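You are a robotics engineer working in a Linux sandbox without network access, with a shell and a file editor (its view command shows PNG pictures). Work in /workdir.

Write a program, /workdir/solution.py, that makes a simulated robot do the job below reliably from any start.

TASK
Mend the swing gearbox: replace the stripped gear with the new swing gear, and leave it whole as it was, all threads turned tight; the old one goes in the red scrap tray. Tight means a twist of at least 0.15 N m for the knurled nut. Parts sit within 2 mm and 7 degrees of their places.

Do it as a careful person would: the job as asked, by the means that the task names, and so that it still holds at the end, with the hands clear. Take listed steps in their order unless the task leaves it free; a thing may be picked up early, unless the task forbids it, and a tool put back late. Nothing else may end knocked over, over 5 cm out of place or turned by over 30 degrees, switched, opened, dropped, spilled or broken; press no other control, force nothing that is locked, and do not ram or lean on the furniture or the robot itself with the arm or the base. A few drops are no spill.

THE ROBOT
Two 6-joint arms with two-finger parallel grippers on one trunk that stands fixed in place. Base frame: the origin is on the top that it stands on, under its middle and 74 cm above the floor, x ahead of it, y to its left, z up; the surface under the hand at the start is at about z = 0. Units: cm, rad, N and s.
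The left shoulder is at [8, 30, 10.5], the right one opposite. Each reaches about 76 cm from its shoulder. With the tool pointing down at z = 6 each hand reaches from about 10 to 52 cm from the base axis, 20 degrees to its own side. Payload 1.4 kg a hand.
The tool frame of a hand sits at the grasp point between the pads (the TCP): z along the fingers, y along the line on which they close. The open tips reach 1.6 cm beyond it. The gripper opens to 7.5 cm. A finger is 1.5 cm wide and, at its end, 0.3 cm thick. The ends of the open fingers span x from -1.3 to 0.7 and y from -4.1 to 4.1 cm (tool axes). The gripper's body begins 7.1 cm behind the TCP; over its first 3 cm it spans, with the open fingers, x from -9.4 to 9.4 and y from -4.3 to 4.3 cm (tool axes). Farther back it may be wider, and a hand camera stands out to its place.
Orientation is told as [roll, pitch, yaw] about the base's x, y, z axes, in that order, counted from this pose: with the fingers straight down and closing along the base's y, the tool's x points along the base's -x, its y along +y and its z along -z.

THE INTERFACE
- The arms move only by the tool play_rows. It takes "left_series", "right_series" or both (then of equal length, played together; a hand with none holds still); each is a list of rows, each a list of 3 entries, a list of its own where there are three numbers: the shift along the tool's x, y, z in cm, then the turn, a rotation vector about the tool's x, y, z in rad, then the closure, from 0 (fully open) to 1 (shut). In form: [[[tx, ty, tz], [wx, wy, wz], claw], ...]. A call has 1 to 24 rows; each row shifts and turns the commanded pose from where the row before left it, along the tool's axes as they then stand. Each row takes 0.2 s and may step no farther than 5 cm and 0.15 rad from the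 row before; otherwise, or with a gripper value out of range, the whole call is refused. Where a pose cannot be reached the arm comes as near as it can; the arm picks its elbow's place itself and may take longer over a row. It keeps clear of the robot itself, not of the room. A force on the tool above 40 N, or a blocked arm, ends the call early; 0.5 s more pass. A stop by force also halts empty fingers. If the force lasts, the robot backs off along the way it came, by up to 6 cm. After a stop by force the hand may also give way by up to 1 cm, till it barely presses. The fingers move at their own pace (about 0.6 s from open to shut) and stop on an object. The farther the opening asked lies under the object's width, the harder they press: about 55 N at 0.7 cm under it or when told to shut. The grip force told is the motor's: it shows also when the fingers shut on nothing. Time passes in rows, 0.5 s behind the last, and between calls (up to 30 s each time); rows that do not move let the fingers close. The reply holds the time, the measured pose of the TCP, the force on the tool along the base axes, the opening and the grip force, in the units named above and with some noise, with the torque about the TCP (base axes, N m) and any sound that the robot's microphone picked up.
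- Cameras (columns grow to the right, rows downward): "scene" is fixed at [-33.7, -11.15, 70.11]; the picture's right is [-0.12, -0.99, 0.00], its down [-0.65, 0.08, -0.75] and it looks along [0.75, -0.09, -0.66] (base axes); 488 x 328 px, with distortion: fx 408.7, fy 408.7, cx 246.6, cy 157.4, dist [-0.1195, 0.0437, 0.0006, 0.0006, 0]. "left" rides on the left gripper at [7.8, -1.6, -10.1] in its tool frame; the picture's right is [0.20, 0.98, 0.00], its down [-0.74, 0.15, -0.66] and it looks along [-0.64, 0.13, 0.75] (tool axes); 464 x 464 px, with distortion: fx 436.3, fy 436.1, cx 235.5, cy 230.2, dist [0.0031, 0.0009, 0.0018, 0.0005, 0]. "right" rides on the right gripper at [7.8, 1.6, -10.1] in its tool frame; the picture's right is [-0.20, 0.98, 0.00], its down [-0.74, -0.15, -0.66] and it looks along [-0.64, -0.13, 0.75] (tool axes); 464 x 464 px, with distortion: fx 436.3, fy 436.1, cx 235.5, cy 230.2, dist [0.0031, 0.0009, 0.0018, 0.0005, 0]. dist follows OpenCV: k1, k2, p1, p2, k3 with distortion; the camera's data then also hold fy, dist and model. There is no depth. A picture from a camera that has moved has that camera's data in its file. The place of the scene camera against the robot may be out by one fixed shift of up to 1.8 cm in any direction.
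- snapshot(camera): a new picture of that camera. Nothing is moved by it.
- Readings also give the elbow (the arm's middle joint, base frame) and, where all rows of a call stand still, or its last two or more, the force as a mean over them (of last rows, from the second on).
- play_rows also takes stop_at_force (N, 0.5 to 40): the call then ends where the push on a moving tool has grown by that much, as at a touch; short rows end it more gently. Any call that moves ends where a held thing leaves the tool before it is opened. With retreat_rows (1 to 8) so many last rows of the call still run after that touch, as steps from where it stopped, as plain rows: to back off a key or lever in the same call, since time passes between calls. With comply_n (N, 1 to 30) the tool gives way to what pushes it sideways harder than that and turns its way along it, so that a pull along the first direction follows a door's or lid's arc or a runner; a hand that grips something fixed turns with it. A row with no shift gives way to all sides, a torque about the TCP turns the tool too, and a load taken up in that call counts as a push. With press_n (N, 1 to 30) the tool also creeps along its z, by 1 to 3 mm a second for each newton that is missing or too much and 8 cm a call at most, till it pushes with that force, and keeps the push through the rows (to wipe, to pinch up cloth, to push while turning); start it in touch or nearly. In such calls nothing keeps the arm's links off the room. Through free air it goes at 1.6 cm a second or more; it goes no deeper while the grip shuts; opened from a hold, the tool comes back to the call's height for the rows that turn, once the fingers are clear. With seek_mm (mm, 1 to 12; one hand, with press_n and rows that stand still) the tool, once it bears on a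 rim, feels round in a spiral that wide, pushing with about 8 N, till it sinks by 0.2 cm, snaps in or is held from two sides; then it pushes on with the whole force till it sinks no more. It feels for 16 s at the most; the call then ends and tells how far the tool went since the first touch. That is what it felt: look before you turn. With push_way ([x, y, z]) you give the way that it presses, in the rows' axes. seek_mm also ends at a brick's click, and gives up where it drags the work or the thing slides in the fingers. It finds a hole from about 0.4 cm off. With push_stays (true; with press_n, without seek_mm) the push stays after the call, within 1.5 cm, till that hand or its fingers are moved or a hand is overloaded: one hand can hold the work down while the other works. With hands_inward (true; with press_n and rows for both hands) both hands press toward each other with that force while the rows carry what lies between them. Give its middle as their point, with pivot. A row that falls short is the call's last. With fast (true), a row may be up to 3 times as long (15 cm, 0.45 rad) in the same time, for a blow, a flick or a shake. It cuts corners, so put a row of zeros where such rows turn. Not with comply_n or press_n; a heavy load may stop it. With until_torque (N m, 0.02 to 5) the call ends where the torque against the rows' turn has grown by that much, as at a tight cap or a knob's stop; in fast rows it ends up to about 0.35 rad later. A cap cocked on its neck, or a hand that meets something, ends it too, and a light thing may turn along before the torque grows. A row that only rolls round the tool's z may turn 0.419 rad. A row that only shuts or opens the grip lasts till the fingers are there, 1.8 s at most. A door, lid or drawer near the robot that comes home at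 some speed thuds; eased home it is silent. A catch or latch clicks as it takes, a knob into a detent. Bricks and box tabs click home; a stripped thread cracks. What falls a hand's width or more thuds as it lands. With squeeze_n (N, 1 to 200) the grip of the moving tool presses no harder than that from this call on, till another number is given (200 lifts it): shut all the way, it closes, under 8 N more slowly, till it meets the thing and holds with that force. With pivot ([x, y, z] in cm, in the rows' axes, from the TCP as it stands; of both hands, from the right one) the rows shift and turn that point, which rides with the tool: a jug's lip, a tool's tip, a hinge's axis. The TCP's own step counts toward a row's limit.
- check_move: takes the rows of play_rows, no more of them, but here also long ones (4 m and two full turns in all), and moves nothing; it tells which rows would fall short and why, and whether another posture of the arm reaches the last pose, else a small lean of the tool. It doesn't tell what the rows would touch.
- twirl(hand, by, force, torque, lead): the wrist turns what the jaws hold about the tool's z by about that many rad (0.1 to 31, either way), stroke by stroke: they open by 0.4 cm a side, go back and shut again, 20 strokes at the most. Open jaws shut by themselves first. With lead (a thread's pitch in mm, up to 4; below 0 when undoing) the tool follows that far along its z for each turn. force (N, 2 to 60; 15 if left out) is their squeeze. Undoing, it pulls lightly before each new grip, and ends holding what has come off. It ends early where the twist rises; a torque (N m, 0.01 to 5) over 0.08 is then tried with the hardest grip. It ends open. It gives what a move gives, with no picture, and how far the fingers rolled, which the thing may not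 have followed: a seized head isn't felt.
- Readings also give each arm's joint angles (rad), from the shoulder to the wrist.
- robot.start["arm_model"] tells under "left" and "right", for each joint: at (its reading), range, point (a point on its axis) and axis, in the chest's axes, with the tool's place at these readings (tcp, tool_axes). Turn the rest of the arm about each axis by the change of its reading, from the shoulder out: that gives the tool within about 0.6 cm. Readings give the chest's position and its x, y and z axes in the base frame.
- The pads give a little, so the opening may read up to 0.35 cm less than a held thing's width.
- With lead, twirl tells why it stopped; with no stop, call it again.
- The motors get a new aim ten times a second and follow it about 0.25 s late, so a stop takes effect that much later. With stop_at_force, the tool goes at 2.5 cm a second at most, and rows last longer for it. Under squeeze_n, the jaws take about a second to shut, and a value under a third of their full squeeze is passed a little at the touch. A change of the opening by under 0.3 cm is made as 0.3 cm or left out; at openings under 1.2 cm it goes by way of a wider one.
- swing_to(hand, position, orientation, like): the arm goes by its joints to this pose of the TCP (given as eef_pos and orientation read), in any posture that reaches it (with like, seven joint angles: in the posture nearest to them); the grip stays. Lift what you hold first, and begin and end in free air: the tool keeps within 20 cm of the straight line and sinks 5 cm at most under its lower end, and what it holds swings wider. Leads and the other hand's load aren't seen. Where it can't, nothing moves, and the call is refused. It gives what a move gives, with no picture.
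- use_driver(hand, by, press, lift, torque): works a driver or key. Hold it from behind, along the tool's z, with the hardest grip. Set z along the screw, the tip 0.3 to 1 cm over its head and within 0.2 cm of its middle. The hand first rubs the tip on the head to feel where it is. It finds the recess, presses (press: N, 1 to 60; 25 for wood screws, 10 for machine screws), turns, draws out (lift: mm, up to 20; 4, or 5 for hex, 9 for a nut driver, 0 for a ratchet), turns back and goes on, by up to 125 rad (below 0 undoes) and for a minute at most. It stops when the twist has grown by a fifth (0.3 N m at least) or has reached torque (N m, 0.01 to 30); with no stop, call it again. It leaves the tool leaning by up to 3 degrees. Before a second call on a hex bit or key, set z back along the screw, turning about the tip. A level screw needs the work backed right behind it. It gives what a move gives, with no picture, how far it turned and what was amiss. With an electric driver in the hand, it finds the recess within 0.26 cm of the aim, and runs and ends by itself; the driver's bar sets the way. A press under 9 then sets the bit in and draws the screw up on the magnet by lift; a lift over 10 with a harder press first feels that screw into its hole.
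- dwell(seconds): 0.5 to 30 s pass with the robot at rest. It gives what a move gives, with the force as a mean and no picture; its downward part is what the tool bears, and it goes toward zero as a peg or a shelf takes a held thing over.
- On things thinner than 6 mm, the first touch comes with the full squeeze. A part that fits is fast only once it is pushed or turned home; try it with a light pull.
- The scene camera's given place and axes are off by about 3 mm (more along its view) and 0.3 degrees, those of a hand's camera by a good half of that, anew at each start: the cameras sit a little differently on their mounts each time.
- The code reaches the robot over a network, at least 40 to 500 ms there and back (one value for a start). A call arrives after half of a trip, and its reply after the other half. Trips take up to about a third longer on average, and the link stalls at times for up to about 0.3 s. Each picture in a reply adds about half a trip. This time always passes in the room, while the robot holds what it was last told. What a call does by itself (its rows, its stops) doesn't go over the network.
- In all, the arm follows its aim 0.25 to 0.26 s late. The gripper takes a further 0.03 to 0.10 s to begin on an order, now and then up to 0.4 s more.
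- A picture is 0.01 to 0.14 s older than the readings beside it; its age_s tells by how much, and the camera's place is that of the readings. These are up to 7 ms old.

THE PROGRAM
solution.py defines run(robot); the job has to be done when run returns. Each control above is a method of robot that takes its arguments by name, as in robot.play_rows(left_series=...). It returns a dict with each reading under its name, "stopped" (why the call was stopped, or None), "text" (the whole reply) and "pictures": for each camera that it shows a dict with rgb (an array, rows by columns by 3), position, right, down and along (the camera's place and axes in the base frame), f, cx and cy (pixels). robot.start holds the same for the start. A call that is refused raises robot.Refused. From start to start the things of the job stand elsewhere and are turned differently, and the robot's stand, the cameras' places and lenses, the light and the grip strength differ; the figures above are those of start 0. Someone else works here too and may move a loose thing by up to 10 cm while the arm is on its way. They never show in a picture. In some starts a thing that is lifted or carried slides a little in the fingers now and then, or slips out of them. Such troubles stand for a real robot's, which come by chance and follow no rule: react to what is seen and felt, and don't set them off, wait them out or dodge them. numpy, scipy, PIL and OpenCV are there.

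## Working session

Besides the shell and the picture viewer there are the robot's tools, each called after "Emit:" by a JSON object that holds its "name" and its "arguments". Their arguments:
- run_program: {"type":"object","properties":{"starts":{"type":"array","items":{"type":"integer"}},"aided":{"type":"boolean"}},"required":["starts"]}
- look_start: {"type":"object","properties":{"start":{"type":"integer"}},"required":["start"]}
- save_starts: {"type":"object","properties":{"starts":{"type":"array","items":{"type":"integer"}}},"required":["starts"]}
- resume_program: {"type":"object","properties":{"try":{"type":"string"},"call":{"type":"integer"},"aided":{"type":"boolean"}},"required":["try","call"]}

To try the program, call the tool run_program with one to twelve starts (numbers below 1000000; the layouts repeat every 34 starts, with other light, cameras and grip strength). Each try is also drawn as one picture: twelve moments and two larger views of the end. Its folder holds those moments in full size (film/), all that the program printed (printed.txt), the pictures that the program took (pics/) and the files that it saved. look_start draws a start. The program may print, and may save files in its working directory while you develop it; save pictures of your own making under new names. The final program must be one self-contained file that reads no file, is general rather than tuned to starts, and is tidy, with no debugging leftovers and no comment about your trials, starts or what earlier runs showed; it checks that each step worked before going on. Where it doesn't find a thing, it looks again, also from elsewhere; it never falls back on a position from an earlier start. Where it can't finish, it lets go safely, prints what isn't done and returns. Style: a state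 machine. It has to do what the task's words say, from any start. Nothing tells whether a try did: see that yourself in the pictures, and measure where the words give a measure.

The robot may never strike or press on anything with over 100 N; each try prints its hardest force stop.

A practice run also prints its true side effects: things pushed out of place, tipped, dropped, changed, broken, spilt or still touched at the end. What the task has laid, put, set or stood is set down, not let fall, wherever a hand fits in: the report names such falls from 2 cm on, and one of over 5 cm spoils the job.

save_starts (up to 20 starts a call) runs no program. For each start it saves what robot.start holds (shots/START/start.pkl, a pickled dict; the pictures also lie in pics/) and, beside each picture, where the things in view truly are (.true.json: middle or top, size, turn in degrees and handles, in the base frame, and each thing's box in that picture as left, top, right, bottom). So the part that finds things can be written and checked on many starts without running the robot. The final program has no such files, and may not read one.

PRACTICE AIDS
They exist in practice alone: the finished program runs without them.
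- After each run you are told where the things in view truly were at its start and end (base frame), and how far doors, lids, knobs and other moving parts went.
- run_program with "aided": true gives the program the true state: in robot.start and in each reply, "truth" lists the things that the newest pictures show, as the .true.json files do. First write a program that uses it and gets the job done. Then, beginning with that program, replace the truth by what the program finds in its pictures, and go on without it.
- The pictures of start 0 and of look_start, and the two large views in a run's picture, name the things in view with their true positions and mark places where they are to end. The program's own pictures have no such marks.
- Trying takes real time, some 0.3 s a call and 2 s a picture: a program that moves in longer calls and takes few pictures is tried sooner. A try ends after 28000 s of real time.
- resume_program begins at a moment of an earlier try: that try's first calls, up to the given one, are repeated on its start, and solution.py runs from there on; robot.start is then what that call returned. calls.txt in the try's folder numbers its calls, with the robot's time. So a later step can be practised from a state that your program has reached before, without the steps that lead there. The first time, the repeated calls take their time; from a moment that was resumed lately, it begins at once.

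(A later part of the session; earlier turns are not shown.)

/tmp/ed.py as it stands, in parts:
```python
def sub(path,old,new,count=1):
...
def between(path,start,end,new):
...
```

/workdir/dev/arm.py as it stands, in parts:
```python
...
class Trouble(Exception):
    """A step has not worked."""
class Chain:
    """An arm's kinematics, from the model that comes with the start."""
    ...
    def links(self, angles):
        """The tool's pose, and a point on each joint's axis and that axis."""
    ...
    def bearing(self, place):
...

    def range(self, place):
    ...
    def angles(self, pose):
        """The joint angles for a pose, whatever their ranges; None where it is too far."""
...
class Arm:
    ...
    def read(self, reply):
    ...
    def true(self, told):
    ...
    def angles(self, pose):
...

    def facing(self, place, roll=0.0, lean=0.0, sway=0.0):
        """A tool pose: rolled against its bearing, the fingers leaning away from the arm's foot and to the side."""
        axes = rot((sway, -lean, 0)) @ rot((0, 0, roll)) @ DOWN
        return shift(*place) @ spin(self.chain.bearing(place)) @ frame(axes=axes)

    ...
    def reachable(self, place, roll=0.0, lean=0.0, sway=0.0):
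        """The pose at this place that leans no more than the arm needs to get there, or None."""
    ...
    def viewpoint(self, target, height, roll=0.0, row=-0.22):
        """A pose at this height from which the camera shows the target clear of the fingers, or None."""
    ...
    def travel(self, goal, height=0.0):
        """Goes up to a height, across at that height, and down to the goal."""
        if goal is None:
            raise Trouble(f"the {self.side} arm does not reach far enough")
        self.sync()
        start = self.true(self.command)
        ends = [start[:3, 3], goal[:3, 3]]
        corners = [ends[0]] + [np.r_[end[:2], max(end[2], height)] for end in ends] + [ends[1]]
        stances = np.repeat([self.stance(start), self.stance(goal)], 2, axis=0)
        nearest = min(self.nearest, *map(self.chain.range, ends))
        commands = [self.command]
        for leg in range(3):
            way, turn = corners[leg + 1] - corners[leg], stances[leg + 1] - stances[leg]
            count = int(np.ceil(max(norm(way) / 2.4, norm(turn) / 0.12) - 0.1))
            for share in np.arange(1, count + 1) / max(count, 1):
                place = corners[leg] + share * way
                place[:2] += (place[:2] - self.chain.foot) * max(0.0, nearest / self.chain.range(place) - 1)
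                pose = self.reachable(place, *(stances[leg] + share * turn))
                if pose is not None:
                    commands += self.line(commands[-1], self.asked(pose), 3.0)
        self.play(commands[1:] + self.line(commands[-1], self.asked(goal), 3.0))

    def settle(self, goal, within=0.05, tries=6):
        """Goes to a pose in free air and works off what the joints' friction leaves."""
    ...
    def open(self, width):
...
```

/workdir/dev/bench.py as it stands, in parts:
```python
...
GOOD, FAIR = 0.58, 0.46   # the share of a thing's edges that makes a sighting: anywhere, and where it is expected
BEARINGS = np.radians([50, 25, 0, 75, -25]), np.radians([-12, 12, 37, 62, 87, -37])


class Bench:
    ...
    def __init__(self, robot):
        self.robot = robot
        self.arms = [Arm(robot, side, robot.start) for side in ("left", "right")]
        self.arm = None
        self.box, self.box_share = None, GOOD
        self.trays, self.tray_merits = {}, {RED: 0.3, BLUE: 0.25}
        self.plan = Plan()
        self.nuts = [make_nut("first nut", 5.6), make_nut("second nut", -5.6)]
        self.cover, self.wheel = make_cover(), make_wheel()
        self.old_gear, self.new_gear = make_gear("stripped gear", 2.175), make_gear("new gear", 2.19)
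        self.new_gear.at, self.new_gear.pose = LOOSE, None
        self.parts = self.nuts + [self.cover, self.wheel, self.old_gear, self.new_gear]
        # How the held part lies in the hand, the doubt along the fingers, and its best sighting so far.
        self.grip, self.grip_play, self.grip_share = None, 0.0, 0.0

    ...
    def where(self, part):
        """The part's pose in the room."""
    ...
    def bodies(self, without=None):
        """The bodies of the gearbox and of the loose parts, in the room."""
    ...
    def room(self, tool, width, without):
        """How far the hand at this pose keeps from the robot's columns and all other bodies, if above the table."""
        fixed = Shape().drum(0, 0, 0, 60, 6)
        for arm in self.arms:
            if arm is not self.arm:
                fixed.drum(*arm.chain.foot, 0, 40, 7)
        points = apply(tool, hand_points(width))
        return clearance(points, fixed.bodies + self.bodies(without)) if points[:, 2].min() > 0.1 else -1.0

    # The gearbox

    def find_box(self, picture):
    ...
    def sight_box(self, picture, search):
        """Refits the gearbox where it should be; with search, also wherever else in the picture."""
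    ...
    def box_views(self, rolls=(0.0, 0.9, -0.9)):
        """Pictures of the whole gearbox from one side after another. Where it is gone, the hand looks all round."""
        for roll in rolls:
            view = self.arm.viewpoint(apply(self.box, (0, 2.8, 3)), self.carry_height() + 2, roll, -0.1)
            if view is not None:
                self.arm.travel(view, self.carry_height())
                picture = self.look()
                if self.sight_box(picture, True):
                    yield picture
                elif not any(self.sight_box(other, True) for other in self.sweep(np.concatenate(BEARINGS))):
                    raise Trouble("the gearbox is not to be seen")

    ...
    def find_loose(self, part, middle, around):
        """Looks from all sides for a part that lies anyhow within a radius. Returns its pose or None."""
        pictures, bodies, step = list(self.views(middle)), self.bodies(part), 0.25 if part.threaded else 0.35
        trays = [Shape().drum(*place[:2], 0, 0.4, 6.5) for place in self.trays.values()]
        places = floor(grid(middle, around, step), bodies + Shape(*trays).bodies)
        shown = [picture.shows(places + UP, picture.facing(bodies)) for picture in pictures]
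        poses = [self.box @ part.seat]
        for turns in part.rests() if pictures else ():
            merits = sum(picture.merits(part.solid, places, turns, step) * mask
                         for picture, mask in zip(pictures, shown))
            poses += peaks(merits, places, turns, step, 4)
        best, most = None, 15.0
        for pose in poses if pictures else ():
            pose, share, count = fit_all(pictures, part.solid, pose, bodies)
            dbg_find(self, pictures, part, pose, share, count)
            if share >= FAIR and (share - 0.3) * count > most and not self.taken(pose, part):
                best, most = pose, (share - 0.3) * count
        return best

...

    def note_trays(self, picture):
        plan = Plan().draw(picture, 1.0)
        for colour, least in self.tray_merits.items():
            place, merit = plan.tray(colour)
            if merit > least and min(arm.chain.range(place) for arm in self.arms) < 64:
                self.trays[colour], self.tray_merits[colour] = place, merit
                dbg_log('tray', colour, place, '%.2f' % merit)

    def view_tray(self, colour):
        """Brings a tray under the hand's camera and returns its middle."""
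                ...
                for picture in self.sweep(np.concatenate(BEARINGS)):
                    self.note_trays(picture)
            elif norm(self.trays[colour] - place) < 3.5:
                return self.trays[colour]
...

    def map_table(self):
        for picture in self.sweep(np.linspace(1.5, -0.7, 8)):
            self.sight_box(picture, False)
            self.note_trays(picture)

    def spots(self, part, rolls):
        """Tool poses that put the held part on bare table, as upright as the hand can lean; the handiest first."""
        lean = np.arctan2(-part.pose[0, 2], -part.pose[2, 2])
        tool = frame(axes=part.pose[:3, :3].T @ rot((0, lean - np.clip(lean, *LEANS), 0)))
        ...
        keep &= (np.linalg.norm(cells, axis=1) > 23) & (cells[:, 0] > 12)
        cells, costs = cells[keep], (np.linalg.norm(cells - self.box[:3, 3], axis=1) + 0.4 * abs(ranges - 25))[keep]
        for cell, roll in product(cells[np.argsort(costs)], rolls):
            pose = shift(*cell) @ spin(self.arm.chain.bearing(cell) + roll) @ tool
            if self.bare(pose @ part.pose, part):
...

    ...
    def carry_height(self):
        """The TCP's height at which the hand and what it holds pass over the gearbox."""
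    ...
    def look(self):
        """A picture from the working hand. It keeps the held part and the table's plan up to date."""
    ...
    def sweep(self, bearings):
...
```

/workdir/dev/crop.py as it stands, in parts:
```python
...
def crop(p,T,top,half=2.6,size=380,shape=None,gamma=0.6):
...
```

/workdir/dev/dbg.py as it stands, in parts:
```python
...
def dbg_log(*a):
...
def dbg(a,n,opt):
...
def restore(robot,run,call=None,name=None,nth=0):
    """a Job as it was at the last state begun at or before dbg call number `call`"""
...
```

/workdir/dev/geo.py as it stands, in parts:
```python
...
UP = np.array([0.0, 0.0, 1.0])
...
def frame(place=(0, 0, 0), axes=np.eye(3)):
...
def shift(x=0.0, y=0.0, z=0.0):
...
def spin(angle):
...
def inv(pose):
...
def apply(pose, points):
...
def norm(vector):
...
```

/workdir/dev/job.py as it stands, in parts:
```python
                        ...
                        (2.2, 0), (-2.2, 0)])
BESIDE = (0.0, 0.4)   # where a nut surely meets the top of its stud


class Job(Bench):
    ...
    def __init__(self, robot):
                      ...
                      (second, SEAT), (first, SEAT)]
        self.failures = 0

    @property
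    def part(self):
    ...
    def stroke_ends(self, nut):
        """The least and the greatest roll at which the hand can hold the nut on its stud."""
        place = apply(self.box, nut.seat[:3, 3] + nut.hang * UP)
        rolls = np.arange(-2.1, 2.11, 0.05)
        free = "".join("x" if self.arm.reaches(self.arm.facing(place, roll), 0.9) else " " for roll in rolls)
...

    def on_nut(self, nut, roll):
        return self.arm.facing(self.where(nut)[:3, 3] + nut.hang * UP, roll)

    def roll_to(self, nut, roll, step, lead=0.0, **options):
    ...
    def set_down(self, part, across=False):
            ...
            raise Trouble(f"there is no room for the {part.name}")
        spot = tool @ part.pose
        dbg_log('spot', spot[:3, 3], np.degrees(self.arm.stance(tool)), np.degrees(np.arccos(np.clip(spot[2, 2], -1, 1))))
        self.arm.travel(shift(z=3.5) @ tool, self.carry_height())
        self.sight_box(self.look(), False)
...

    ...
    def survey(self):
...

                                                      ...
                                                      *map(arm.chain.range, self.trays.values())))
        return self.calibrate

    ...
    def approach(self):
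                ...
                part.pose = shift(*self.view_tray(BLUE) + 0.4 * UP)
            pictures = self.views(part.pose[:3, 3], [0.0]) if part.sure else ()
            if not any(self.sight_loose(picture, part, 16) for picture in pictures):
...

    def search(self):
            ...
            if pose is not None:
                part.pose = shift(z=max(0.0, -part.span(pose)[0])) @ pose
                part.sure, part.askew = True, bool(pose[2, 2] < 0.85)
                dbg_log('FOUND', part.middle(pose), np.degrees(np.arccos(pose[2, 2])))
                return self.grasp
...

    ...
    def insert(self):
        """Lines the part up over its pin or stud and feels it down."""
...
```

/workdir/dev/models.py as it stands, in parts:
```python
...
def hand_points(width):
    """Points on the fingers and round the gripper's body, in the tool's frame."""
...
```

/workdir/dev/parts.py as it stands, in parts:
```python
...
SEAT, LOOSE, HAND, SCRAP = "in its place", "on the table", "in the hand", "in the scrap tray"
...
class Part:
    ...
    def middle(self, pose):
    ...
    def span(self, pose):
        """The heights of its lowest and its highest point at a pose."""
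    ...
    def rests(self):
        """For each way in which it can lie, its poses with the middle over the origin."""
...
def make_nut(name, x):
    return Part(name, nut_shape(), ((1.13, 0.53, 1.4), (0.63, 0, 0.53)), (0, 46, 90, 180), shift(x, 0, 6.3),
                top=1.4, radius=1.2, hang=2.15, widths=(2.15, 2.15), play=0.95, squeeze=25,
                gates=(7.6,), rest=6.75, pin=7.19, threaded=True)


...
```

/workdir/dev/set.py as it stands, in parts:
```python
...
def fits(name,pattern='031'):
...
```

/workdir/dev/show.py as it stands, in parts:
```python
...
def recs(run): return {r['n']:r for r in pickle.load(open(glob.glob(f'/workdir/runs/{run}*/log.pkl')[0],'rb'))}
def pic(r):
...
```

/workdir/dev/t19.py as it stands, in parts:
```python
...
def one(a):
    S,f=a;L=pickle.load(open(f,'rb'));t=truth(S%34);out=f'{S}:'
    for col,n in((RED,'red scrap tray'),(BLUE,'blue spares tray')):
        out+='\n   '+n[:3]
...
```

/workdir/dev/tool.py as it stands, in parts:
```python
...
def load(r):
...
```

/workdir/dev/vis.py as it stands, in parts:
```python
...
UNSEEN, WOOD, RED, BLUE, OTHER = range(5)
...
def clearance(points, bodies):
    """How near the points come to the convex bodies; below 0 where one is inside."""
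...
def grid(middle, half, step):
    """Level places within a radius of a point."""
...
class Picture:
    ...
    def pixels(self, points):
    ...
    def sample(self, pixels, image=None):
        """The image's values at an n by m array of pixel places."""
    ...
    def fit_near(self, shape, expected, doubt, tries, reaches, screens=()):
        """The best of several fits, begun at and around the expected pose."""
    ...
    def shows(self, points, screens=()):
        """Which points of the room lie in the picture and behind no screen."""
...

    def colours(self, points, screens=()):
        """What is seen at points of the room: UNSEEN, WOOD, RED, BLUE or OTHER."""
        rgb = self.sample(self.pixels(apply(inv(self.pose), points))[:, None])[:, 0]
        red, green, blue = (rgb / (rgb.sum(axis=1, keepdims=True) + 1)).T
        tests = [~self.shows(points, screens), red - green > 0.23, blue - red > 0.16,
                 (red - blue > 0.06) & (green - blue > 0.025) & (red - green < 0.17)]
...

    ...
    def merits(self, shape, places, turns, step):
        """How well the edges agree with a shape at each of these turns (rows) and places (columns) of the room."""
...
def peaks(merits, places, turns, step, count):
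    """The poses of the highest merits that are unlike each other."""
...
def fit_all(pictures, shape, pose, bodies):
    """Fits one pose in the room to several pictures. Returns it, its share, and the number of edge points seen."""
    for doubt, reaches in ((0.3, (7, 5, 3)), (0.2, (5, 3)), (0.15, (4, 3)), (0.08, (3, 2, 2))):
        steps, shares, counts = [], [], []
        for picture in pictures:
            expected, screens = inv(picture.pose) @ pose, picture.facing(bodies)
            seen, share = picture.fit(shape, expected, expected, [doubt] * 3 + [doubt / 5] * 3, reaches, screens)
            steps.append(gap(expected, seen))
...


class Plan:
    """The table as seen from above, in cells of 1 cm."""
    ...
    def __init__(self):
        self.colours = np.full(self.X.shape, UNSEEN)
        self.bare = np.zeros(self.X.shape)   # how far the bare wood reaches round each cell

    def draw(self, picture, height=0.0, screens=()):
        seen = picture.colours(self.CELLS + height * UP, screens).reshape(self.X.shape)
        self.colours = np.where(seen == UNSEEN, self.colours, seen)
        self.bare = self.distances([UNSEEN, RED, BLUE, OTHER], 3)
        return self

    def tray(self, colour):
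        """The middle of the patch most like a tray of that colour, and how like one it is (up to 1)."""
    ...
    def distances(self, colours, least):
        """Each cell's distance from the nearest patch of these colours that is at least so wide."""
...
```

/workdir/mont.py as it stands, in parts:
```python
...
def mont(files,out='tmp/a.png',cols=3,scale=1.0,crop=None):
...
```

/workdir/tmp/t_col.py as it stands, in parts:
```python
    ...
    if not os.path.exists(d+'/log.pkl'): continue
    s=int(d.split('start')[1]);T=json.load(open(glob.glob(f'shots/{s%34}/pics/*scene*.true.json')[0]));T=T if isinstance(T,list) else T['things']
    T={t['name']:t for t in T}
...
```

View /workdir/tmp/a.png

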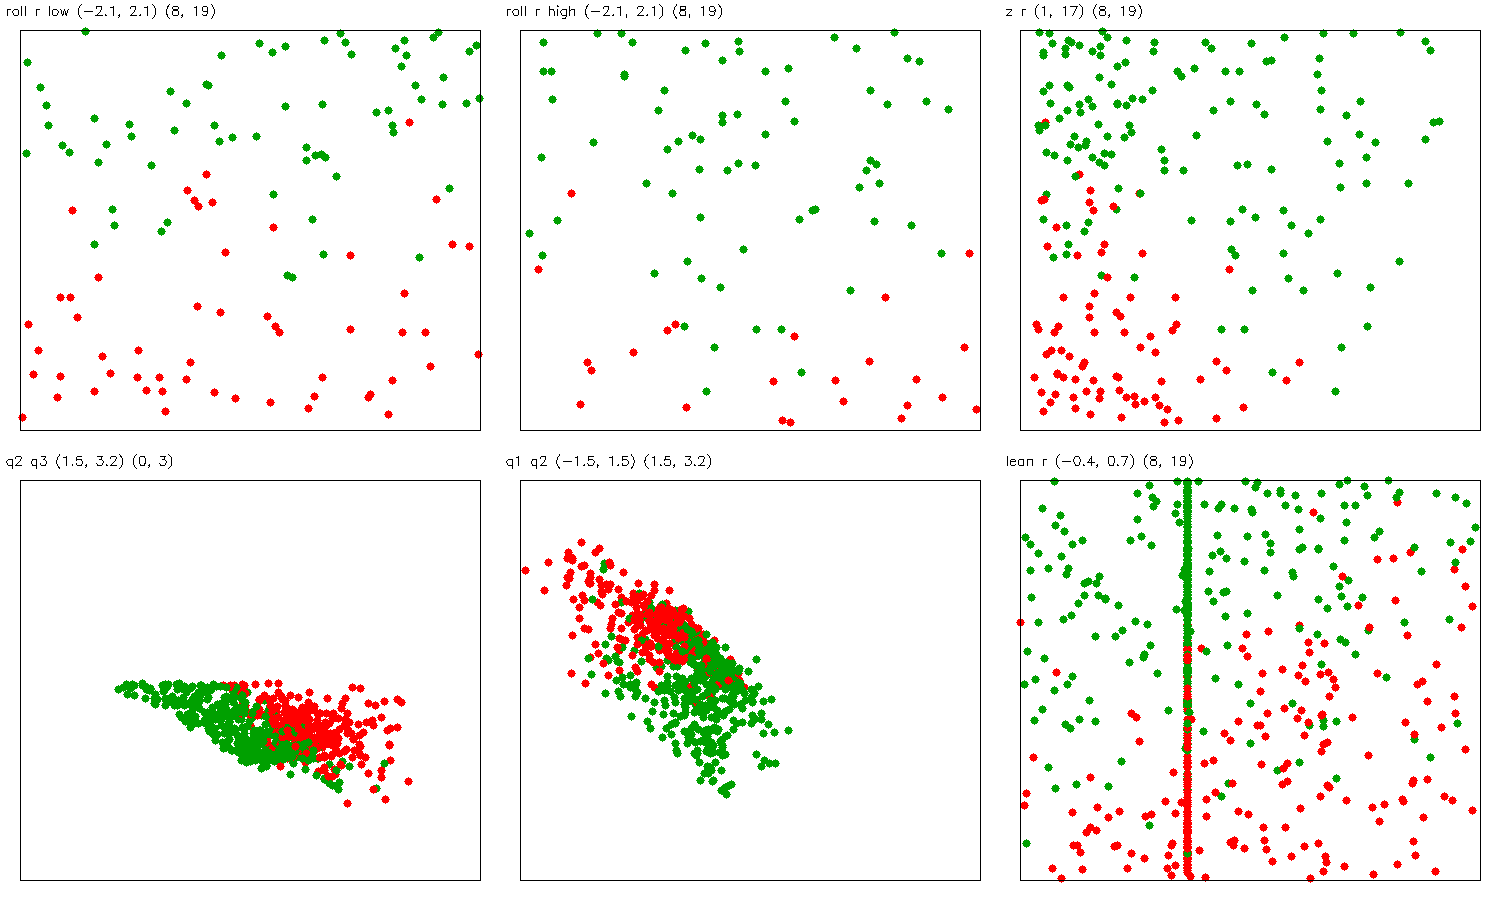

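```bash
cd /workdir; cat > tmp/t_self3.py <<'EOF'
import sys;sys.path.insert(0,'/workdir/dev')
import dbg,pickle,collections
from job import *
from scipy.optimize import minimize
D=pickle.load(open('runs/042_start141/self.pkl','rb'))
ch=Chain(pickle.load(open('shots/5/start.pkl','rb')),'left')
X=np.array([p for _,p,_ in D]);txt=[t for _,_,t in D]
two=np.array(['row 1' in t for t in txt]);print('row1 bad:',np.percentile(X[two],[0,10,50,90,100],axis=0).round(2))
bad=np.array(['short' in t for t in txt]);use=~two
T=np.array([t for t,_,_ in D])[use];bad=bad[use];X=X[use]
P=np.array([ch.links(ch.angles(t))[1] for t in T])
def seg(p,a,b):
    w=b-a;s=np.clip(((p-a[:,None])*w[:,None]).sum(2)/(w*w).sum(1)[:,None],0,1)
    return np.linalg.norm(p-a[:,None]-s[...,None]*w[:,None],axis=2)
foot=P[:,0]*[1,1,0]
def margin(v):
    S=v[2:].reshape(-1,4);c=np.einsum('nij,kj->nki',T[:,:3,:3],S[:,:3])+T[:,None,:3,3]
    d=np.minimum(seg(c,foot,P[:,1]),seg(c,P[:,1],P[:,2])+v[0])
    d=np.minimum(d,np.hypot(c[...,0],c[...,1])+v[1])
    return (d-S[:,3]).min(1)
def loss(v): 
    m=margin(v);return np.logaddexp(0,np.where(bad,m,-m)*3).sum()+0.002*((v-v0)**2).sum()
best=None
rng=np.random.default_rng(0)
for S in ([[8,1.6,-10,6],[0,0,-2,6],[-4,0,-12,8]],[[8,-1.6,-10,6],[0,0,-2,6],[-4,4,-10,7],[-4,-4,-10,7]],[[8,-1.6,-10,6],[0,0,-2,6],[-4,4,-10,7],[-4,-4,-10,7],[-4,0,-18,7]]):
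  for k in range(3):
    v0=np.r_[0,0,np.ravel(S)]*1.0;r=minimize(loss,v0+rng.normal(size=len(v0))*k,method='L-BFGS-B');m=margin(r.x)
    print(len(S),round(r.fun),'wrong',((m<0)!=bad).sum(),'worst bad',np.sort(m[bad])[-4:].round(1),'worst ok',np.sort(m[~bad])[:4].round(1),r.x[:2].round(1),r.x[2:].reshape(-1,4).round(1).tolist())
EOF
python3 tmp/t_self3.py
```

```text
row1 bad: [[ 8.23 -1.7   1.55 -2.06 -0.32 -0.31]
 [ 9.13 -1.64  1.87 -1.86 -0.12 -0.1 ]
 [13.3  -1.45  3.34 -0.74  0.23  0.  ]
 [18.21  0.02  8.4   0.25  0.66  0.13]
 [18.91  0.97 12.13  2.08  0.69  0.33]]
3 109 wrong 37 worst bad [1.5 1.5 2.4 3. ] worst ok [-0.9 -0.8 -0.8 -0.5] [0.5 5.4] [[7.3, -2.1, -12.2, 7.2], [-0.5, -2.6, -5.8, 9.0], [-3.7, 0.9, -6.0, 11.6]]
3 120 wrong 42 worst bad [1.5 1.7 2.6 3.2] worst ok [-1.7 -1.1 -0.7 -0.7] [-3.1  0.7] [[6.8, -2.1, -12.2, 4.0], [-3.5, 0.8, -4.7, 8.2], [-3.4, 0.1, -7.2, 8.8]]
3 119 wrong 41 worst bad [1.6 2.  2.9 3.1] worst ok [-1.4 -1.1 -0.8 -0.8] [-2.2  3.5] [[6.8, -2.1, -12.3, 4.9], [-2.3, 0.1, -0.4, 7.2], [-3.5, 0.3, -6.8, 9.8]]
4 104 wrong 39 worst bad [1.4 1.7 1.9 2.7] worst ok [-1.2 -0.6 -0.5 -0.4] [-1.3 -0.7] [[7.0, -1.9, -12.5, 5.7], [-1.8, 0.4, -0.6, 7.7], [-2.6, 2.9, -7.1, 8.3], [-0.7, -2.2, -6.0, 8.1]]
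4 104 wrong 39 worst bad [1.4 1.7 1.9 2.7] worst ok [-1.2 -0.7 -0.5 -0.4] [-1.5 -1. ] [[7.0, -1.9, -12.5, 5.5], [0.8, 3.2, -0.4, 3.9], [-2.6, 2.9, -7.1, 8.0], [-0.7, -2.2, -6.0, 7.8]]
4 107 wrong 36 worst bad [1.6 1.6 2.5 3.1] worst ok [-0.8 -0.7 -0.7 -0.4] [0.5 4. ] [[7.3, -2.1, -12.2, 7.2], [-3.4, 1.1, -5.7, 11.3], [-4.1, 4.4, -9.2, 7.9], [-0.6, -2.5, -5.8, 9.0]]
5 105 wrong 39 worst bad [1.5 1.8 1.9 2.7] worst ok [-1.2 -0.9 -0.6 -0.5] [-0.9 -0.4] [[6.8, -2.0, -12.2, 6.2], [-2.3, 0.1, -1.1, 8.6], [-2.4, 3.1, -7.0, 8.3], [-1.0, -4.6, -6.6, 6.4], [-2.9, 2.0, -17.5, 6.7]]
5 103 wrong 40 worst bad [1.4 1.7 1.8 2.7] worst ok [-1.2 -0.6 -0.5 -0.4] [0.5 0.9] [[7.2, -1.9, -12.3, 7.2], [-1.9, 0.1, -3.2, 9.9], [-2.3, 3.2, -6.8, 9.2], [-0.6, -2.7, -5.8, 8.9], [-2.5, 1.7, -20.0, 8.5]]
5 101 wrong 34 worst bad [1.7 1.7 1.7 2.7] worst ok [-1.  -0.9 -0.7 -0.6] [0.5 4. ] [[6.9, -2.2, -12.0, 7.3], [-3.2, 0.7, -5.4, 11.3], [-1.8, 12.1, -9.5, 2.7], [-0.5, -6.5, -5.8, 5.7], [-4.0, -4.2, -16.3, 4.1]]
```

```bash
cd /workdir; python3 - <<'EOF'
exec(open('tmp/t_self3.py').read().split('def margin')[0])
def margin(v):
    S=np.array([[v[0],0,v[1],v[2]],[v[3],-1.6,v[4],v[5]]]);c=np.einsum('nij,kj->nki',T[:,:3,:3],S[:,:3])+T[:,None,:3,3]
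    d=np.minimum(seg(c,P[:,1]*[1,1,0],P[:,1]),seg(c,P[:,1],P[:,2]))
    return (d-S[:,3]).min(1)
mast=np.hypot(T[:,0,3],T[:,1,3])>21
f=lambda v:np.logaddexp(0,np.where(bad,margin(v),-margin(v))[mast]*3).sum()
r=minimize(f,[-2.5,-6,10.8,7,-12,7],method='Nelder-Mead',options=dict(maxiter=4000));m=margin(r.x)[mast];b=bad[mast]
print(r.x.round(1),((m<0)!=b).sum(),len(m),np.sort(m[b])[-12:].round(1),np.sort(m[~b])[:8].round(1))
EOF
sed -n '/== search first nut (call 142/,/== recover first nut (call 24/p' runs/041_start141/log.txt | grep -v "^    \.\| box " | cut -c1-150 | head -40
```

```text
row1 bad: [[ 8.23 -1.7   1.55 -2.06 -0.32 -0.31]
 [ 9.13 -1.64  1.87 -1.86 -0.12 -0.1 ]
 [13.3  -1.45  3.34 -0.74  0.23  0.  ]
 [18.21  0.02  8.4   0.25  0.66  0.13]
 [18.91  0.97 12.13  2.08  0.69  0.33]]
[ -2.6  -6.   11.5   7.2 -12.5   6.9] 36 604 [0.1 0.4 0.4 0.6 0.6 0.7 0.7 1.1 1.1 1.3 1.5 2.3] [-1.2 -1.1 -1.  -0.6 -0.5 -0.5 -0.4 -0.4]
== search first nut (call 142, t=235.7)
  #156-166 find first nut 0.51 250 [29.68 14.57  1.08] 46 
  #156-166 find first nut 0.45 236 [30.76 14.47  1.  ] 46 
  #156-166 find first nut 0.42 220 [31.69 14.21  0.92] 47 
sync [  3.   0. -12.   6.  -1.   1.]
sync [ -0.  -3.   3.   2.   1. -12.]
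  #192-196 find first nut 0.41 158 [ 6.92 -2.12  0.75] 47 
  #192-196 find first nut 0.40 156 [ 7.12 -1.46  0.75] 48 
  #199-209 find first nut 0.40 289 [ 22.95 -25.56   1.31] 47 
  #211-221 find first nut 0.48 284 [ 40.79 -20.38   0.54] 0 
  #211-221 find first nut 0.47 306 [ 40.21 -20.31   0.89] 46 
  #211-221 find first nut 0.45 306 [ 40.74 -20.23   0.78] 46 
  #223-233 find first nut 0.48 309 [ 40.74 -20.36   0.51] 1 
  #223-233 find first nut 0.44 338 [ 40.78 -20.29   0.76] 46 
  #223-233 find first nut 0.46 340 [ 40.57 -20.46   0.83] 46 
FOUND [ 40.74 -20.36   0.51] 0.5617463264971279
TRUE ([16.1, 1.1, 7.0], 0, 'G', [-6.4, -0.5, 7.0]) ([40.0, -19.8, 0.9], 44, 'G', [25.3, -3.5, 0.9])
== grasp first nut (call 233, t=521.1)
hold [-0.53  0.43 -0.37] [ 40.72 -20.35   2.16]
  #236 first nut table 0.40 [ 40.66 -20.24   0.  ] [-0.5  0.3] 0
TROUBLE the first nut is not where it was
== recover first nut (call 236, t=533.6)
== approach first nut (call 244, t=544.6)
  #247 first nut table 0.54 [ 40.63 -20.39   0.  ] [-0.5  0.2] -0
== grasp first nut (call 247, t=549.5)
hold [44.5 -0.   0. ] [ 40.63 -20.39   2.15]
  #250 first nut table 0.41 [ 40.73 -20.34   0.  ] [0. 0.] 0
TROUBLE the first nut is not where it was
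== recover first nut (call 250, t=556.8)
== approach first nut (call 258, t=568.6)
  #261 first nut table 0.51 [ 40.67 -20.38   0.  ] [0. 0.] -0
== grasp first nut (call 261, t=573.4)
hold [-45.51  -0.     0.  ] [ 40.67 -20.38   2.15]
  #264 first nut table 0.41 [ 40.75 -20.29   0.  ] [-0.  0.] 0
TROUBLE the first nut is not where it was
== recover first nut (call 264, t=580.8)
== approach first nut (call 271, t=592.6)
  #274 first nut table 0.51 [ 40.68 -20.4    0.01] [0. 0.] -0
== grasp first nut (call 274, t=597.5)
hold [89.52 -0.    0.  ] [ 40.68 -20.4    2.16]
```

```bash
cd /workdir; cat > tmp/t_n.py <<'EOF'
import sys;sys.path.insert(0,'/workdir/dev');sys.path.insert(0,'/workdir')
from crop import *
R=recs('041_start141');nut=make_nut('',0);ims=[]
P=[pic(R[n]) for n in R if 223<=n<=233]
mid=np.array([40.7,-20.35,0])
res=[]
for turns in nut.rests():
    places=grid(mid,1.0,0.25)
    m=sum(p.merits(nut.solid,places,turns,0.25) for p in P)
    for pose in peaks(m,places,turns,0.25,4):
        q,s,c=fit_all(P,nut.solid,pose,[]);res.append((s,q));print(round(s,2),c,nut.middle(q),np.degrees(np.arccos(q[2,2])).round(),np.degrees(np.arctan2(q[1,2],q[0,2])).round())
q=max([r for r in res if 0.5<r[1][2,2]<0.9],key=lambda r:r[0])[1]
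for sh in (None,nut.solid):
  for p in P[:5]: ims.append(crop(p,inv(p.pose)@q,1.4,2.0,280,sh,0.9))
mont(ims,out='/workdir/tmp/a.png',cols=5)
EOF
python3 tmp/t_n.py
```

```text
0.49 309.000005 [ 40.736 -20.357   0.513] 1.0 145.0
0.34 310.000005 [ 40.447 -19.679   0.72 ] 0.0 8.0
0.31 309.000005 [ 41.204 -20.786   0.741] 1.0 172.0
0.32 310.000005 [ 40.004 -20.323   0.732] 0.0 -16.0
0.42 338.000005 [ 40.763 -20.325   0.802] 46.0 -65.0
0.35 328.000005 [ 40.622 -20.129   0.915] 46.0 131.0
0.58 343.000005 [ 40.522 -20.246   0.641] 46.0 -36.0
0.29 330.000005 [ 40.766 -20.103   0.904] 46.0 163.0
0.34 393.000005 [ 40.481 -19.85    1.138] 89.0 -49.0
0.33 360.000005 [ 40.466 -20.022   1.095] 90.0 -143.0
0.35 385.000005 [ 40.493 -19.868   1.059] 90.0 -71.0
0.32 378.000005 [ 40.422 -20.09    1.081] 91.0 120.0
0.4 448.000005 [ 40.813 -20.333   0.798] 179.0 -5.0
0.31 448.000005 [ 40.406 -19.596   0.711] 180.0 -173.0
0.31 448.000005 [ 40.113 -20.256   0.712] 180.0 8.0
0.24 448.000005 [ 41.402 -20.776   0.704] 180.0 111.0
```

View /workdir/tmp/a.png

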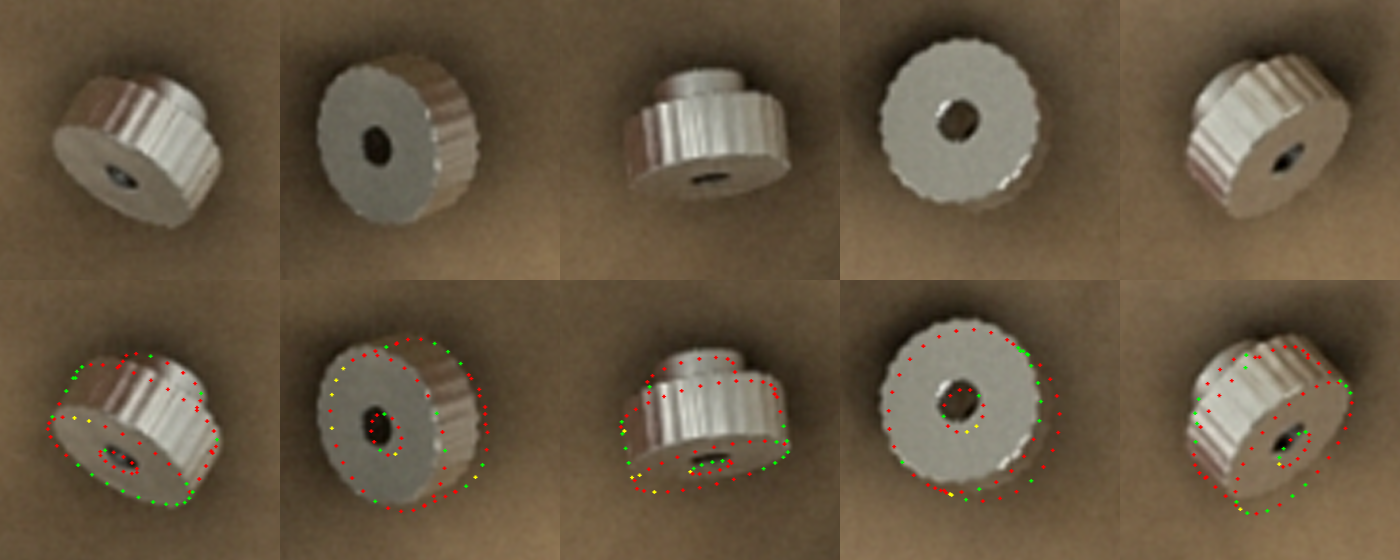

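```bash
cd /workdir; grep -h "nut table 0.[6-9]" runs/038*/log.txt runs/041*/log.txt | sed 's/.*table [0-9.]* \[//; s/\].*//' | awk '{print $3}' | sort -n | awk '{a[NR]=$1} END{print NR,a[1],a[int(NR*.02)],a[int(NR*.1)],a[int(NR*.5)],a[int(NR*.9)],a[NR]}'
cat > tmp/p.py <<'EOF'
import sys;sys.path.insert(0,'/workdir/dev')
from ed import *
# colours
sub('vis.py','''    def colours(self, points, screens=()):
        """What is seen at points of the room: UNSEEN, WOOD, RED, BLUE or OTHER."""
        rgb = self.sample(self.pixels(apply(inv(self.pose), points))[:, None])[:, 0]
        red, green, blue = (rgb / (rgb.sum(axis=1, keepdims=True) + 1)).T
''','''    def hues(self, points):
        """The shares of red, green and blue at points of the room."""
        rgb = self.sample(self.pixels(apply(inv(self.pose), points))[:, None])[:, 0] + 1
        return (rgb / rgb.sum(axis=1, keepdims=True)).T

    def colours(self, points, screens=()):
        """What is seen at points of the room: UNSEEN, WOOD, RED, BLUE or OTHER."""
        red, green, blue = self.hues(points)
''')
sub('vis.py','''        self.bare = np.zeros(self.X.shape)   # how far the bare wood reaches round each cell
''','''        self.warmth = np.ones(self.X.shape)   # red over blue
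        self.bare = np.zeros(self.X.shape)    # how far the bare wood reaches round each cell
''')
sub('vis.py','''        seen = picture.colours(self.CELLS + height * UP, screens).reshape(self.X.shape)
        self.colours = np.where(seen == UNSEEN, self.colours, seen)
''','''        """Enters what a picture shows. What is much paler than most of the wood is paper in a warm light."""
        seen = picture.colours(self.CELLS + height * UP, screens).reshape(self.X.shape)
        red, _, blue = picture.hues(self.CELLS + height * UP).reshape(3, *self.X.shape)
        self.colours = np.where(seen == UNSEEN, self.colours, seen)
        self.warmth = np.where(seen == UNSEEN, self.warmth, red / blue)
        wood = self.colours == WOOD
        if wood.any():
            self.colours[wood & (self.warmth < 0.8 * np.median(self.warmth[wood]))] = OTHER
''')
# turning in the joint fit
sub('vis.py','''    for doubt, reaches in ((0.3, (7, 5, 3)), (0.2, (5, 3)), (0.15, (4, 3)), (0.08, (3, 2, 2))):
''','''    scale = np.r_[np.ones(3), np.full(3, 1.5 / max(abs(edge[0]).max() for edge in shape.edges))]
    for doubt, reaches in ((0.3, (7, 5, 3)), (0.2, (5, 3)), (0.15, (4, 3)), (0.08, (3, 2, 2))):
''')
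sub('vis.py','[doubt] * 3 + [doubt / 5] * 3, reaches','doubt * scale, reaches')
# the arm's own body
sub('arm.py','''    def facing(self, place,''','''    def elbow_room(self, pose):
        """How far the hand and its camera keep, at this pose, from the upper arm and the column under it."""
        angles = self.angles(pose)
        if angles is None:
            return -1.0
        shoulder, elbow = self.chain.links(angles)[1][1:3]
        spine = np.vstack([np.linspace(shoulder * (1, 1, 0), shoulder, 6), np.linspace(shoulder, elbow, 14)])
        balls = apply(pose, [(-2.6, 0, -6), (7.2, self.mount[1, 3], -12.5)])
        return float((np.linalg.norm(spine[:, None] - balls, axis=2) - (11.5, 6.9)).min())

    def facing(self, place,''')
sub('arm.py','''                pose = self.reachable(place, *(stances[leg] + share * turn))
                if pose is not None:
''','''                pose = self.reachable(place, *(stances[leg] + share * turn))
                while leg == 1 and pose is not None and self.chain.range(place) < 22 and self.elbow_room(pose) < 0:
                    place[:2] += (place[:2] - self.chain.foot) / self.chain.range(place)
                    pose = self.reachable(place, *(stances[leg] + share * turn))
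                if pose is not None:
''')
sub('bench.py','''        points = apply(tool, hand_points(width))
        return clearance(points, fixed.bodies + self.bodies(without)) if points[:, 2].min() > 0.1 else -1.0
''','''        points = apply(tool, hand_points(width))
        if points[:, 2].min() < 0.1:
            return -1.0
        return min(clearance(points, fixed.bodies + self.bodies(without)), self.arm.elbow_room(tool))
''')
EOF
python3 tmp/p.py; python3 tmp/t_n.py | sort -r | head -5
python3 - <<'EOF'
import sys;sys.path.insert(0,'/workdir/dev');sys.path.insert(0,'/workdir')
from show import *
import dbg,job
# elbow room at the poses that real runs have used
for d in sorted(glob.glob('runs/038_*')+glob.glob('runs/041_*')):
    j,_=dbg.restore(type('R',(),{'start':None}),d[5:],10**6);m={}
    for r in pickle.load(open(d+'/log.pkl','rb')):
        if r['h']==j.arm.side:
            k=r['state'].split()[0];v=j.arm.elbow_room(j.arm.true(r['T']));m[k]=min(m.get(k,9),v)
    print(d[5:],{k:round(v,1) for k,v in m.items() if v<1.5})
EOF
```

```text
191 -0.25 -0.19 -0.16 -0.08 0.11 1.45
0.54 336.000005 [ 40.687 -20.293   0.677] 51.0 -49.0
0.53 346.000005 [ 40.599 -20.308   0.712] 47.0 -39.0
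0.52 309.000005 [ 40.759 -20.361   0.53 ] 5.0 151.0
0.44 448.000005 [ 40.796 -20.325   0.71 ] 166.0 -9.0
0.38 330.000005 [ 40.765 -20.136   0.816] 55.0 128.0
038_start132 {}
038_start133 {}
038_start135 {'grasp': 1.0}
038_start153 {}
038_start156 {}
038_start159 {}
038_start160 {}
038_start161 {}
038_start162 {}
038_start163 {}
038_start164 {}
038_start165 {}
041_start113 {'grasp': -0.5, 'deliver': -0.5, 'search': 1.3, 'approach': 1.3}
041_start141 {}
041_start146 {}
041_start147 {'search': -0.7}
041_start150 {'search': 1.0}
041_start154 {'search': 1.2}
041_start159 {}
041_start166 {'search': 1.1}
041_start167 {}
041_start168 {}
041_start169 {'grasp': 1.1, 'deliver': 1.4}
041_start170 {}
```

```bash
cd /workdir; cat > tmp/t_n2.py <<'EOF'
import sys;sys.path.insert(0,'/workdir/dev');sys.path.insert(0,'/workdir')
from crop import *
R=recs('041_start141');nut=make_nut('',0);ims=[]
P=[pic(R[n]) for n in R if 223<=n<=233]
res=[]
for h in (-10,-20,-30,-40):
  for mid in ((40.5,-20.25,0.7),(40.6,-20.2,0.85)):
    pose=shift(*mid)@spin(np.radians(h))@frame(axes=rot((0,np.radians(44),0)))@shift(z=-0.7)
    q,s,c=fit_all(P,nut.solid,pose,[]);res.append((s,q));print(h,round(s,2),c,nut.middle(q),np.degrees(np.arccos(q[2,2])).round(),np.degrees(np.arctan2(q[1,2],q[0,2])).round(),nut.span(q)[0])
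q=max(res,key=lambda r:r[0])[1]
for p in P[:5]: ims.append(crop(p,inv(p.pose)@q,1.4,2.0,280,nut.solid,0.9))
for p in P[:5]:
    e=inv(p.pose)@q;f,s=p.fit_near(nut.solid,e,[.2]*3+[.1]*3,10,(5,3,2,2));print(round(s,2),(p.pose@f)[:3,3]-q[:3,3],np.degrees(gap(e,f)[3:]));ims.append(crop(p,f,1.4,2.0,280,nut.solid,0.9))
mont(ims,out='/workdir/tmp/a.png',cols=5)
EOF
python3 tmp/t_n2.py
```

```text
-10 0.85 345.000005 [ 40.563 -20.198   0.524] 45.0 -41.0 -0.41698575102099533
-10 0.74 345.000005 [ 40.567 -20.249   0.589] 44.0 -40.0 -0.3522255463867432
-20 0.86 347.000005 [ 40.571 -20.187   0.501] 45.0 -42.0 -0.4397135685156011
-20 0.84 347.000005 [ 40.555 -20.185   0.55 ] 45.0 -42.0 -0.39004491602896046
-30 0.86 344.000005 [ 40.576 -20.184   0.496] 45.0 -43.0 -0.44424078326882155
-30 0.84 344.000005 [ 40.56  -20.179   0.545] 45.0 -43.0 -0.3956604783859233
-40 0.85 345.000005 [ 40.568 -20.186   0.509] 45.0 -42.0 -0.43121890109324773
-40 0.84 345.000005 [ 40.556 -20.178   0.553] 45.0 -42.0 -0.3867686981664796
0.9 [0.009 0.015 0.009] [ 0.262 -1.21  -0.008]
0.89 [ 0.094 -0.109 -0.015] [ 0.169  0.233 -0.02 ]
0.84 [-0.037  0.011 -0.025] [-0.253 -0.945 -0.018]
0.87 [ 0.099 -0.029 -0.026] [ 0.978 -0.423 -0.007]
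0.91 [-0.061  0.063 -0.041] [ 0.296 -0.877  0.016]
```

View /workdir/tmp/a.png

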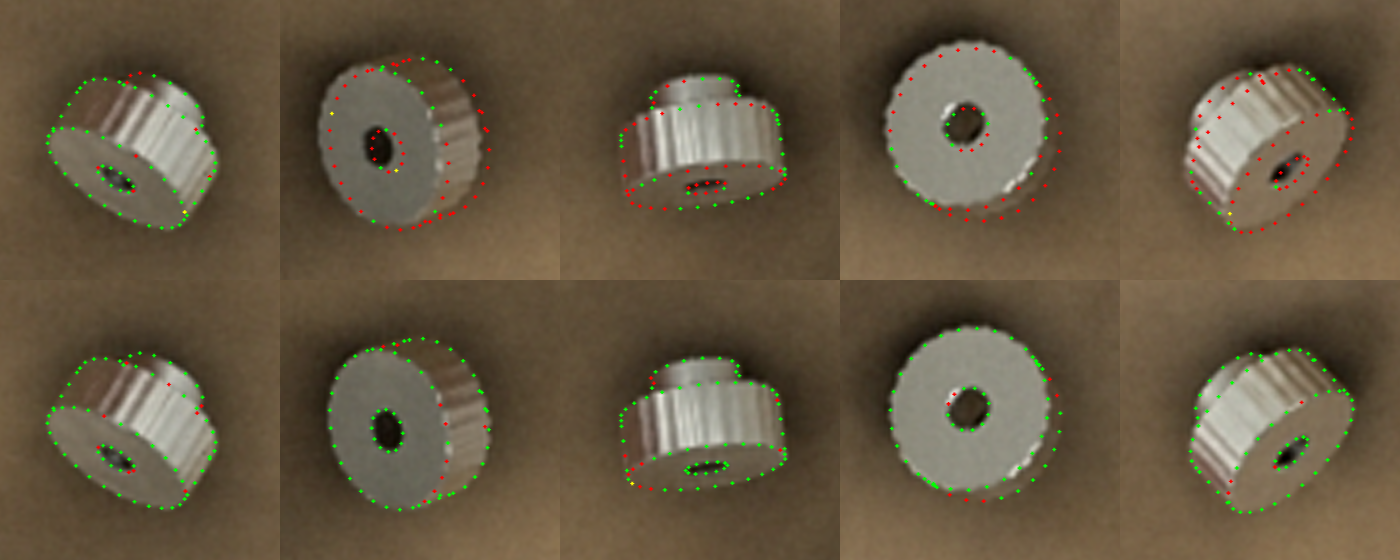

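```bash
cd /workdir; cat > tmp/p.py <<'EOF'
import sys;sys.path.insert(0,'/workdir/dev')
from ed import *
sub('bench.py','''            pose, share, count = fit_all(pictures, part.solid, pose, bodies)
''','''            fits = [fit_all(pictures, part.solid, pose, bodies)]
            if 0.35 < fits[0][1] < 0.75:   # the height is what the search has guessed least well
                fits += [fit_all(pictures, part.solid, shift(z=rise) @ fits[0][0], bodies) for rise in (-0.35, 0.35)]
            pose, share, count = max(fits, key=lambda result: result[1])
''')
sub('bench.py','''        if points[:, 2].min() < 0.1:
''','''        table = min(0.0, without.span(without.pose)[0]) if without and without.at == LOOSE else 0.0
        if points[:, 2].min() < table + 0.1:
''')
sub('job.py','''                part.pose = shift(z=max(0.0, -part.span(pose)[0])) @ pose
                part.sure, part.askew = True, bool(pose[2, 2] < 0.85)
''','''                part.pose, part.sure, part.askew = pose, True, bool(pose[2, 2] < 0.85)
''')
# trays
between('bench.py','    def note_trays(self, picture):','    def map_table(self):','''    def note_trays(self, plan):
        for colour, least in self.tray_merits.items():
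            place, merit = plan.tray(colour)
            if merit > least and min(arm.chain.range(place) for arm in self.arms) < 64:
                self.trays[colour], self.tray_merits[colour] = place, merit
                dbg_log('tray', colour, place, '%.2f' % merit)

    def view_tray(self, colour):
        """Looks at a tray past the fingers on either side, or else all round for it, and returns its middle."""
        for _ in range(3):
            place, plan = self.trays[colour], Plan()
            self.tray_merits[colour] = 0.25
            for side in (-1, 1) if self.held else (0,):
                aside = apply(spin(self.arm.chain.bearing(place)), (0, 7 * side, 0))
                self.arm.travel(self.arm.viewpoint(place + aside, self.carry_height(), 0, -0.18), self.carry_height())
                plan.draw(self.look(), 1.0)
            self.note_trays(plan)
            if self.tray_merits[colour] == 0.25:
                for picture in self.sweep(ROUND):
                    plan.draw(picture, 1.0)
                self.note_trays(plan)
            elif norm(self.trays[colour] - place) < 5:
                return self.trays[colour]
        raise Trouble("a tray is not to be seen")

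''')
between('bench.py','    def map_table(self):','    def spots(','''    def map_table(self):
        plan = Plan()
        for picture in self.sweep(ROUND):
            self.sight_box(picture, False)
            plan.draw(picture, 1.0)
        self.note_trays(plan)

''')
sub('bench.py','''BEARINGS = np.radians([50, 25, 0, 75, -25]), np.radians([-12, 12, 37, 62, 87, -37])
''','''BEARINGS = np.radians([50, 25, 0, 75, -25]), np.radians([-12, 12, 37, 62, 87, -37])   # of the first looks
ROUND = np.linspace(1.5, -0.7, 8)                                                      # of a look all round
''')
sub('bench.py','self.sweep(np.concatenate(BEARINGS))','self.sweep(ROUND)')
sub('job.py','''            self.note_trays(picture)
''','''            self.note_trays(Plan().draw(picture, 1.0))
''')
# spots that have been tried, views near the leaflet
sub('bench.py','''        self.plan = Plan()
''','''        self.plan, self.tried = Plan(), []   # and the spots on it that the present step has tried
''')
sub('bench.py','''        cells, costs = cells[keep], (np.linalg.norm(cells - self.box[:3, 3], axis=1) + 0.4 * abs(ranges - 25))[keep]
        for cell, roll in product(cells[np.argsort(costs)], rolls):
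''','''        costs = np.linalg.norm(cells - self.box[:3, 3], axis=1) + 0.4 * abs(ranges - 25)
        costs += sum(20 * (np.linalg.norm(cells - spot, axis=1) < 6) for spot in self.tried)
        for cell, roll in product(cells[keep][np.argsort(costs[keep])], rolls):
''')
sub('job.py','''        spot = tool @ part.pose
''','''        spot = tool @ part.pose
        self.tried.append(spot[:3, 3])
''')
sub('job.py','''        self.failures = 0
        return self.approach if''','''        self.failures, self.tried = 0, []
        return self.approach if''')
sub('bench.py','''        for roll in rolls:
            view = self.arm.viewpoint(target, self.carry_height(), roll)
            if view is not None and self.room(view, self.arm.width, None) > 1.0:
''','''        apart = self.plan.distances([OTHER], 7)
        for roll in rolls:
            view = self.arm.viewpoint(target, self.carry_height(), roll)
            if view is not None and min(self.room(view, self.arm.width, None), self.plan.at(apart, view[:3, 3])) > 1:
''')
sub('job.py','if part.sure else ()','if part.sure and self.failures % 4 < 3 else ()')
# a deeper grip on the nuts
sub('parts.py','hang=2.15','hang=1.8')
sub('job.py','''        place = apply(self.box, nut.seat[:3, 3] + nut.hang * UP)
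''','''        place = apply(self.box, nut.seat[:3, 3] + STROKE_HEIGHT * UP)
''')
sub('job.py','''        return self.arm.facing(self.where(nut)[:3, 3] + nut.hang * UP, roll)
''','''        return self.arm.facing(apply(self.box, np.r_[nut.pose[:2, 3], nut.seat[2, 3] + STROKE_HEIGHT]), roll)
''')
sub('job.py','''BESIDE = (0.0, 0.4)   # where a nut surely meets the top of its stud
''','''BESIDE = (0.0, 0.4)    # where a nut surely meets the top of its stud
STROKE_HEIGHT = 2.18   # of the TCP over the cover when it turns a nut
''')
EOF
python3 tmp/p.py; cat > tmp/t_plan.py <<'EOF'
import sys;sys.path.insert(0,'/workdir/dev');sys.path.insert(0,'/workdir')
from show import *
import json,os
pal=np.array([[0,0,0],[90,140,190],[0,0,255],[255,0,0],[200,200,200]],np.uint8);ims=[]
for d in sorted(glob.glob('runs/036_*')+glob.glob('runs/038_*')+glob.glob('runs/041_*')):
    s=int(d.split('start')[1]);T=json.load(open(glob.glob(f'shots/{s%34}/pics/*scene*.true.json')[0]));T={t['name']:t for t in (T if isinstance(T,list) else T['things'])}
    R=[r for r in pickle.load(open(d+'/log.pkl','rb')) if r['state'].startswith('calibrate')][-8:]
    if not R: continue
    plan=Plan()
    for r in R: plan.draw(pic(r),1.0)
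    o=[]
    for c,n in((RED,'red scrap tray'),(BLUE,'blue spares tray')):
        p,m=plan.tray(c);o.append(f"{m:.2f}/{norm(p[:2]-T[n]['centre'][:2]):.1f}" if n in T else '-')
    print(s,*o,end=' | ')
    if d[5:8]!='036': im=cv2.resize(pal[plan.colours][::-1,::-1],None,fx=2,fy=2,interpolation=0);cv2.putText(im,str(s),(3,14),0,0.5,(0,255,255));ims.append(im)
mont(ims,out='/workdir/tmp/a.png',cols=5)
EOF
python3 tmp/t_plan.py
```

```text
119 0.96/1.1 0.71/0.8 | 121 0.95/1.0 0.72/0.5 | 122 0.95/0.6 0.70/1.2 | 123 0.95/0.9 0.71/0.7 | 124 0.82/1.9 0.70/2.1 | 125 0.97/1.3 0.71/0.4 | 126 0.94/3.9 0.72/1.4 | 127 0.93/1.4 0.46/2.7 | 128 0.89/1.2 0.72/0.4 | 129 0.93/1.3 0.65/1.3 | 130 0.95/0.6 0.69/0.7 | 131 0.93/0.7 0.66/1.3 | 132 0.95/1.5 0.66/1.8 | 133 0.95/3.0 0.73/2.2 | 135 0.94/1.0 0.71/0.5 | 153 0.96/1.1 0.60/0.8 | 156 0.94/0.6 0.66/0.9 | 159 0.97/1.3 0.73/0.4 | 160 0.94/1.8 0.70/1.4 | 161 0.95/1.4 0.51/2.7 | 162 0.97/0.7 0.72/0.4 | 163 0.92/0.4 0.56/2.9 | 164 0.95/1.9 0.60/0.7 | 165 0.93/0.8 0.72/0.4 | 113 0.04/2.5 0.70/1.6 | 141 0.92/1.0 0.19/3.0 | 146 0.94/1.2 0.42/0.9 | 147 0.04/2.8 0.73/1.6 | 150 0.97/1.7 0.60/2.8 | 154 0.94/0.4 0.32/2.3 | 159 0.96/1.3 0.73/0.4 | 166 0.95/1.5 0.71/1.8 | 167 0.88/3.2 0.72/2.2 | 168 0.90/2.1 0.72/2.1 | 169 0.95/1.0 0.71/0.5 | 170 0.93/0.4 0.73/0.4 | 
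```

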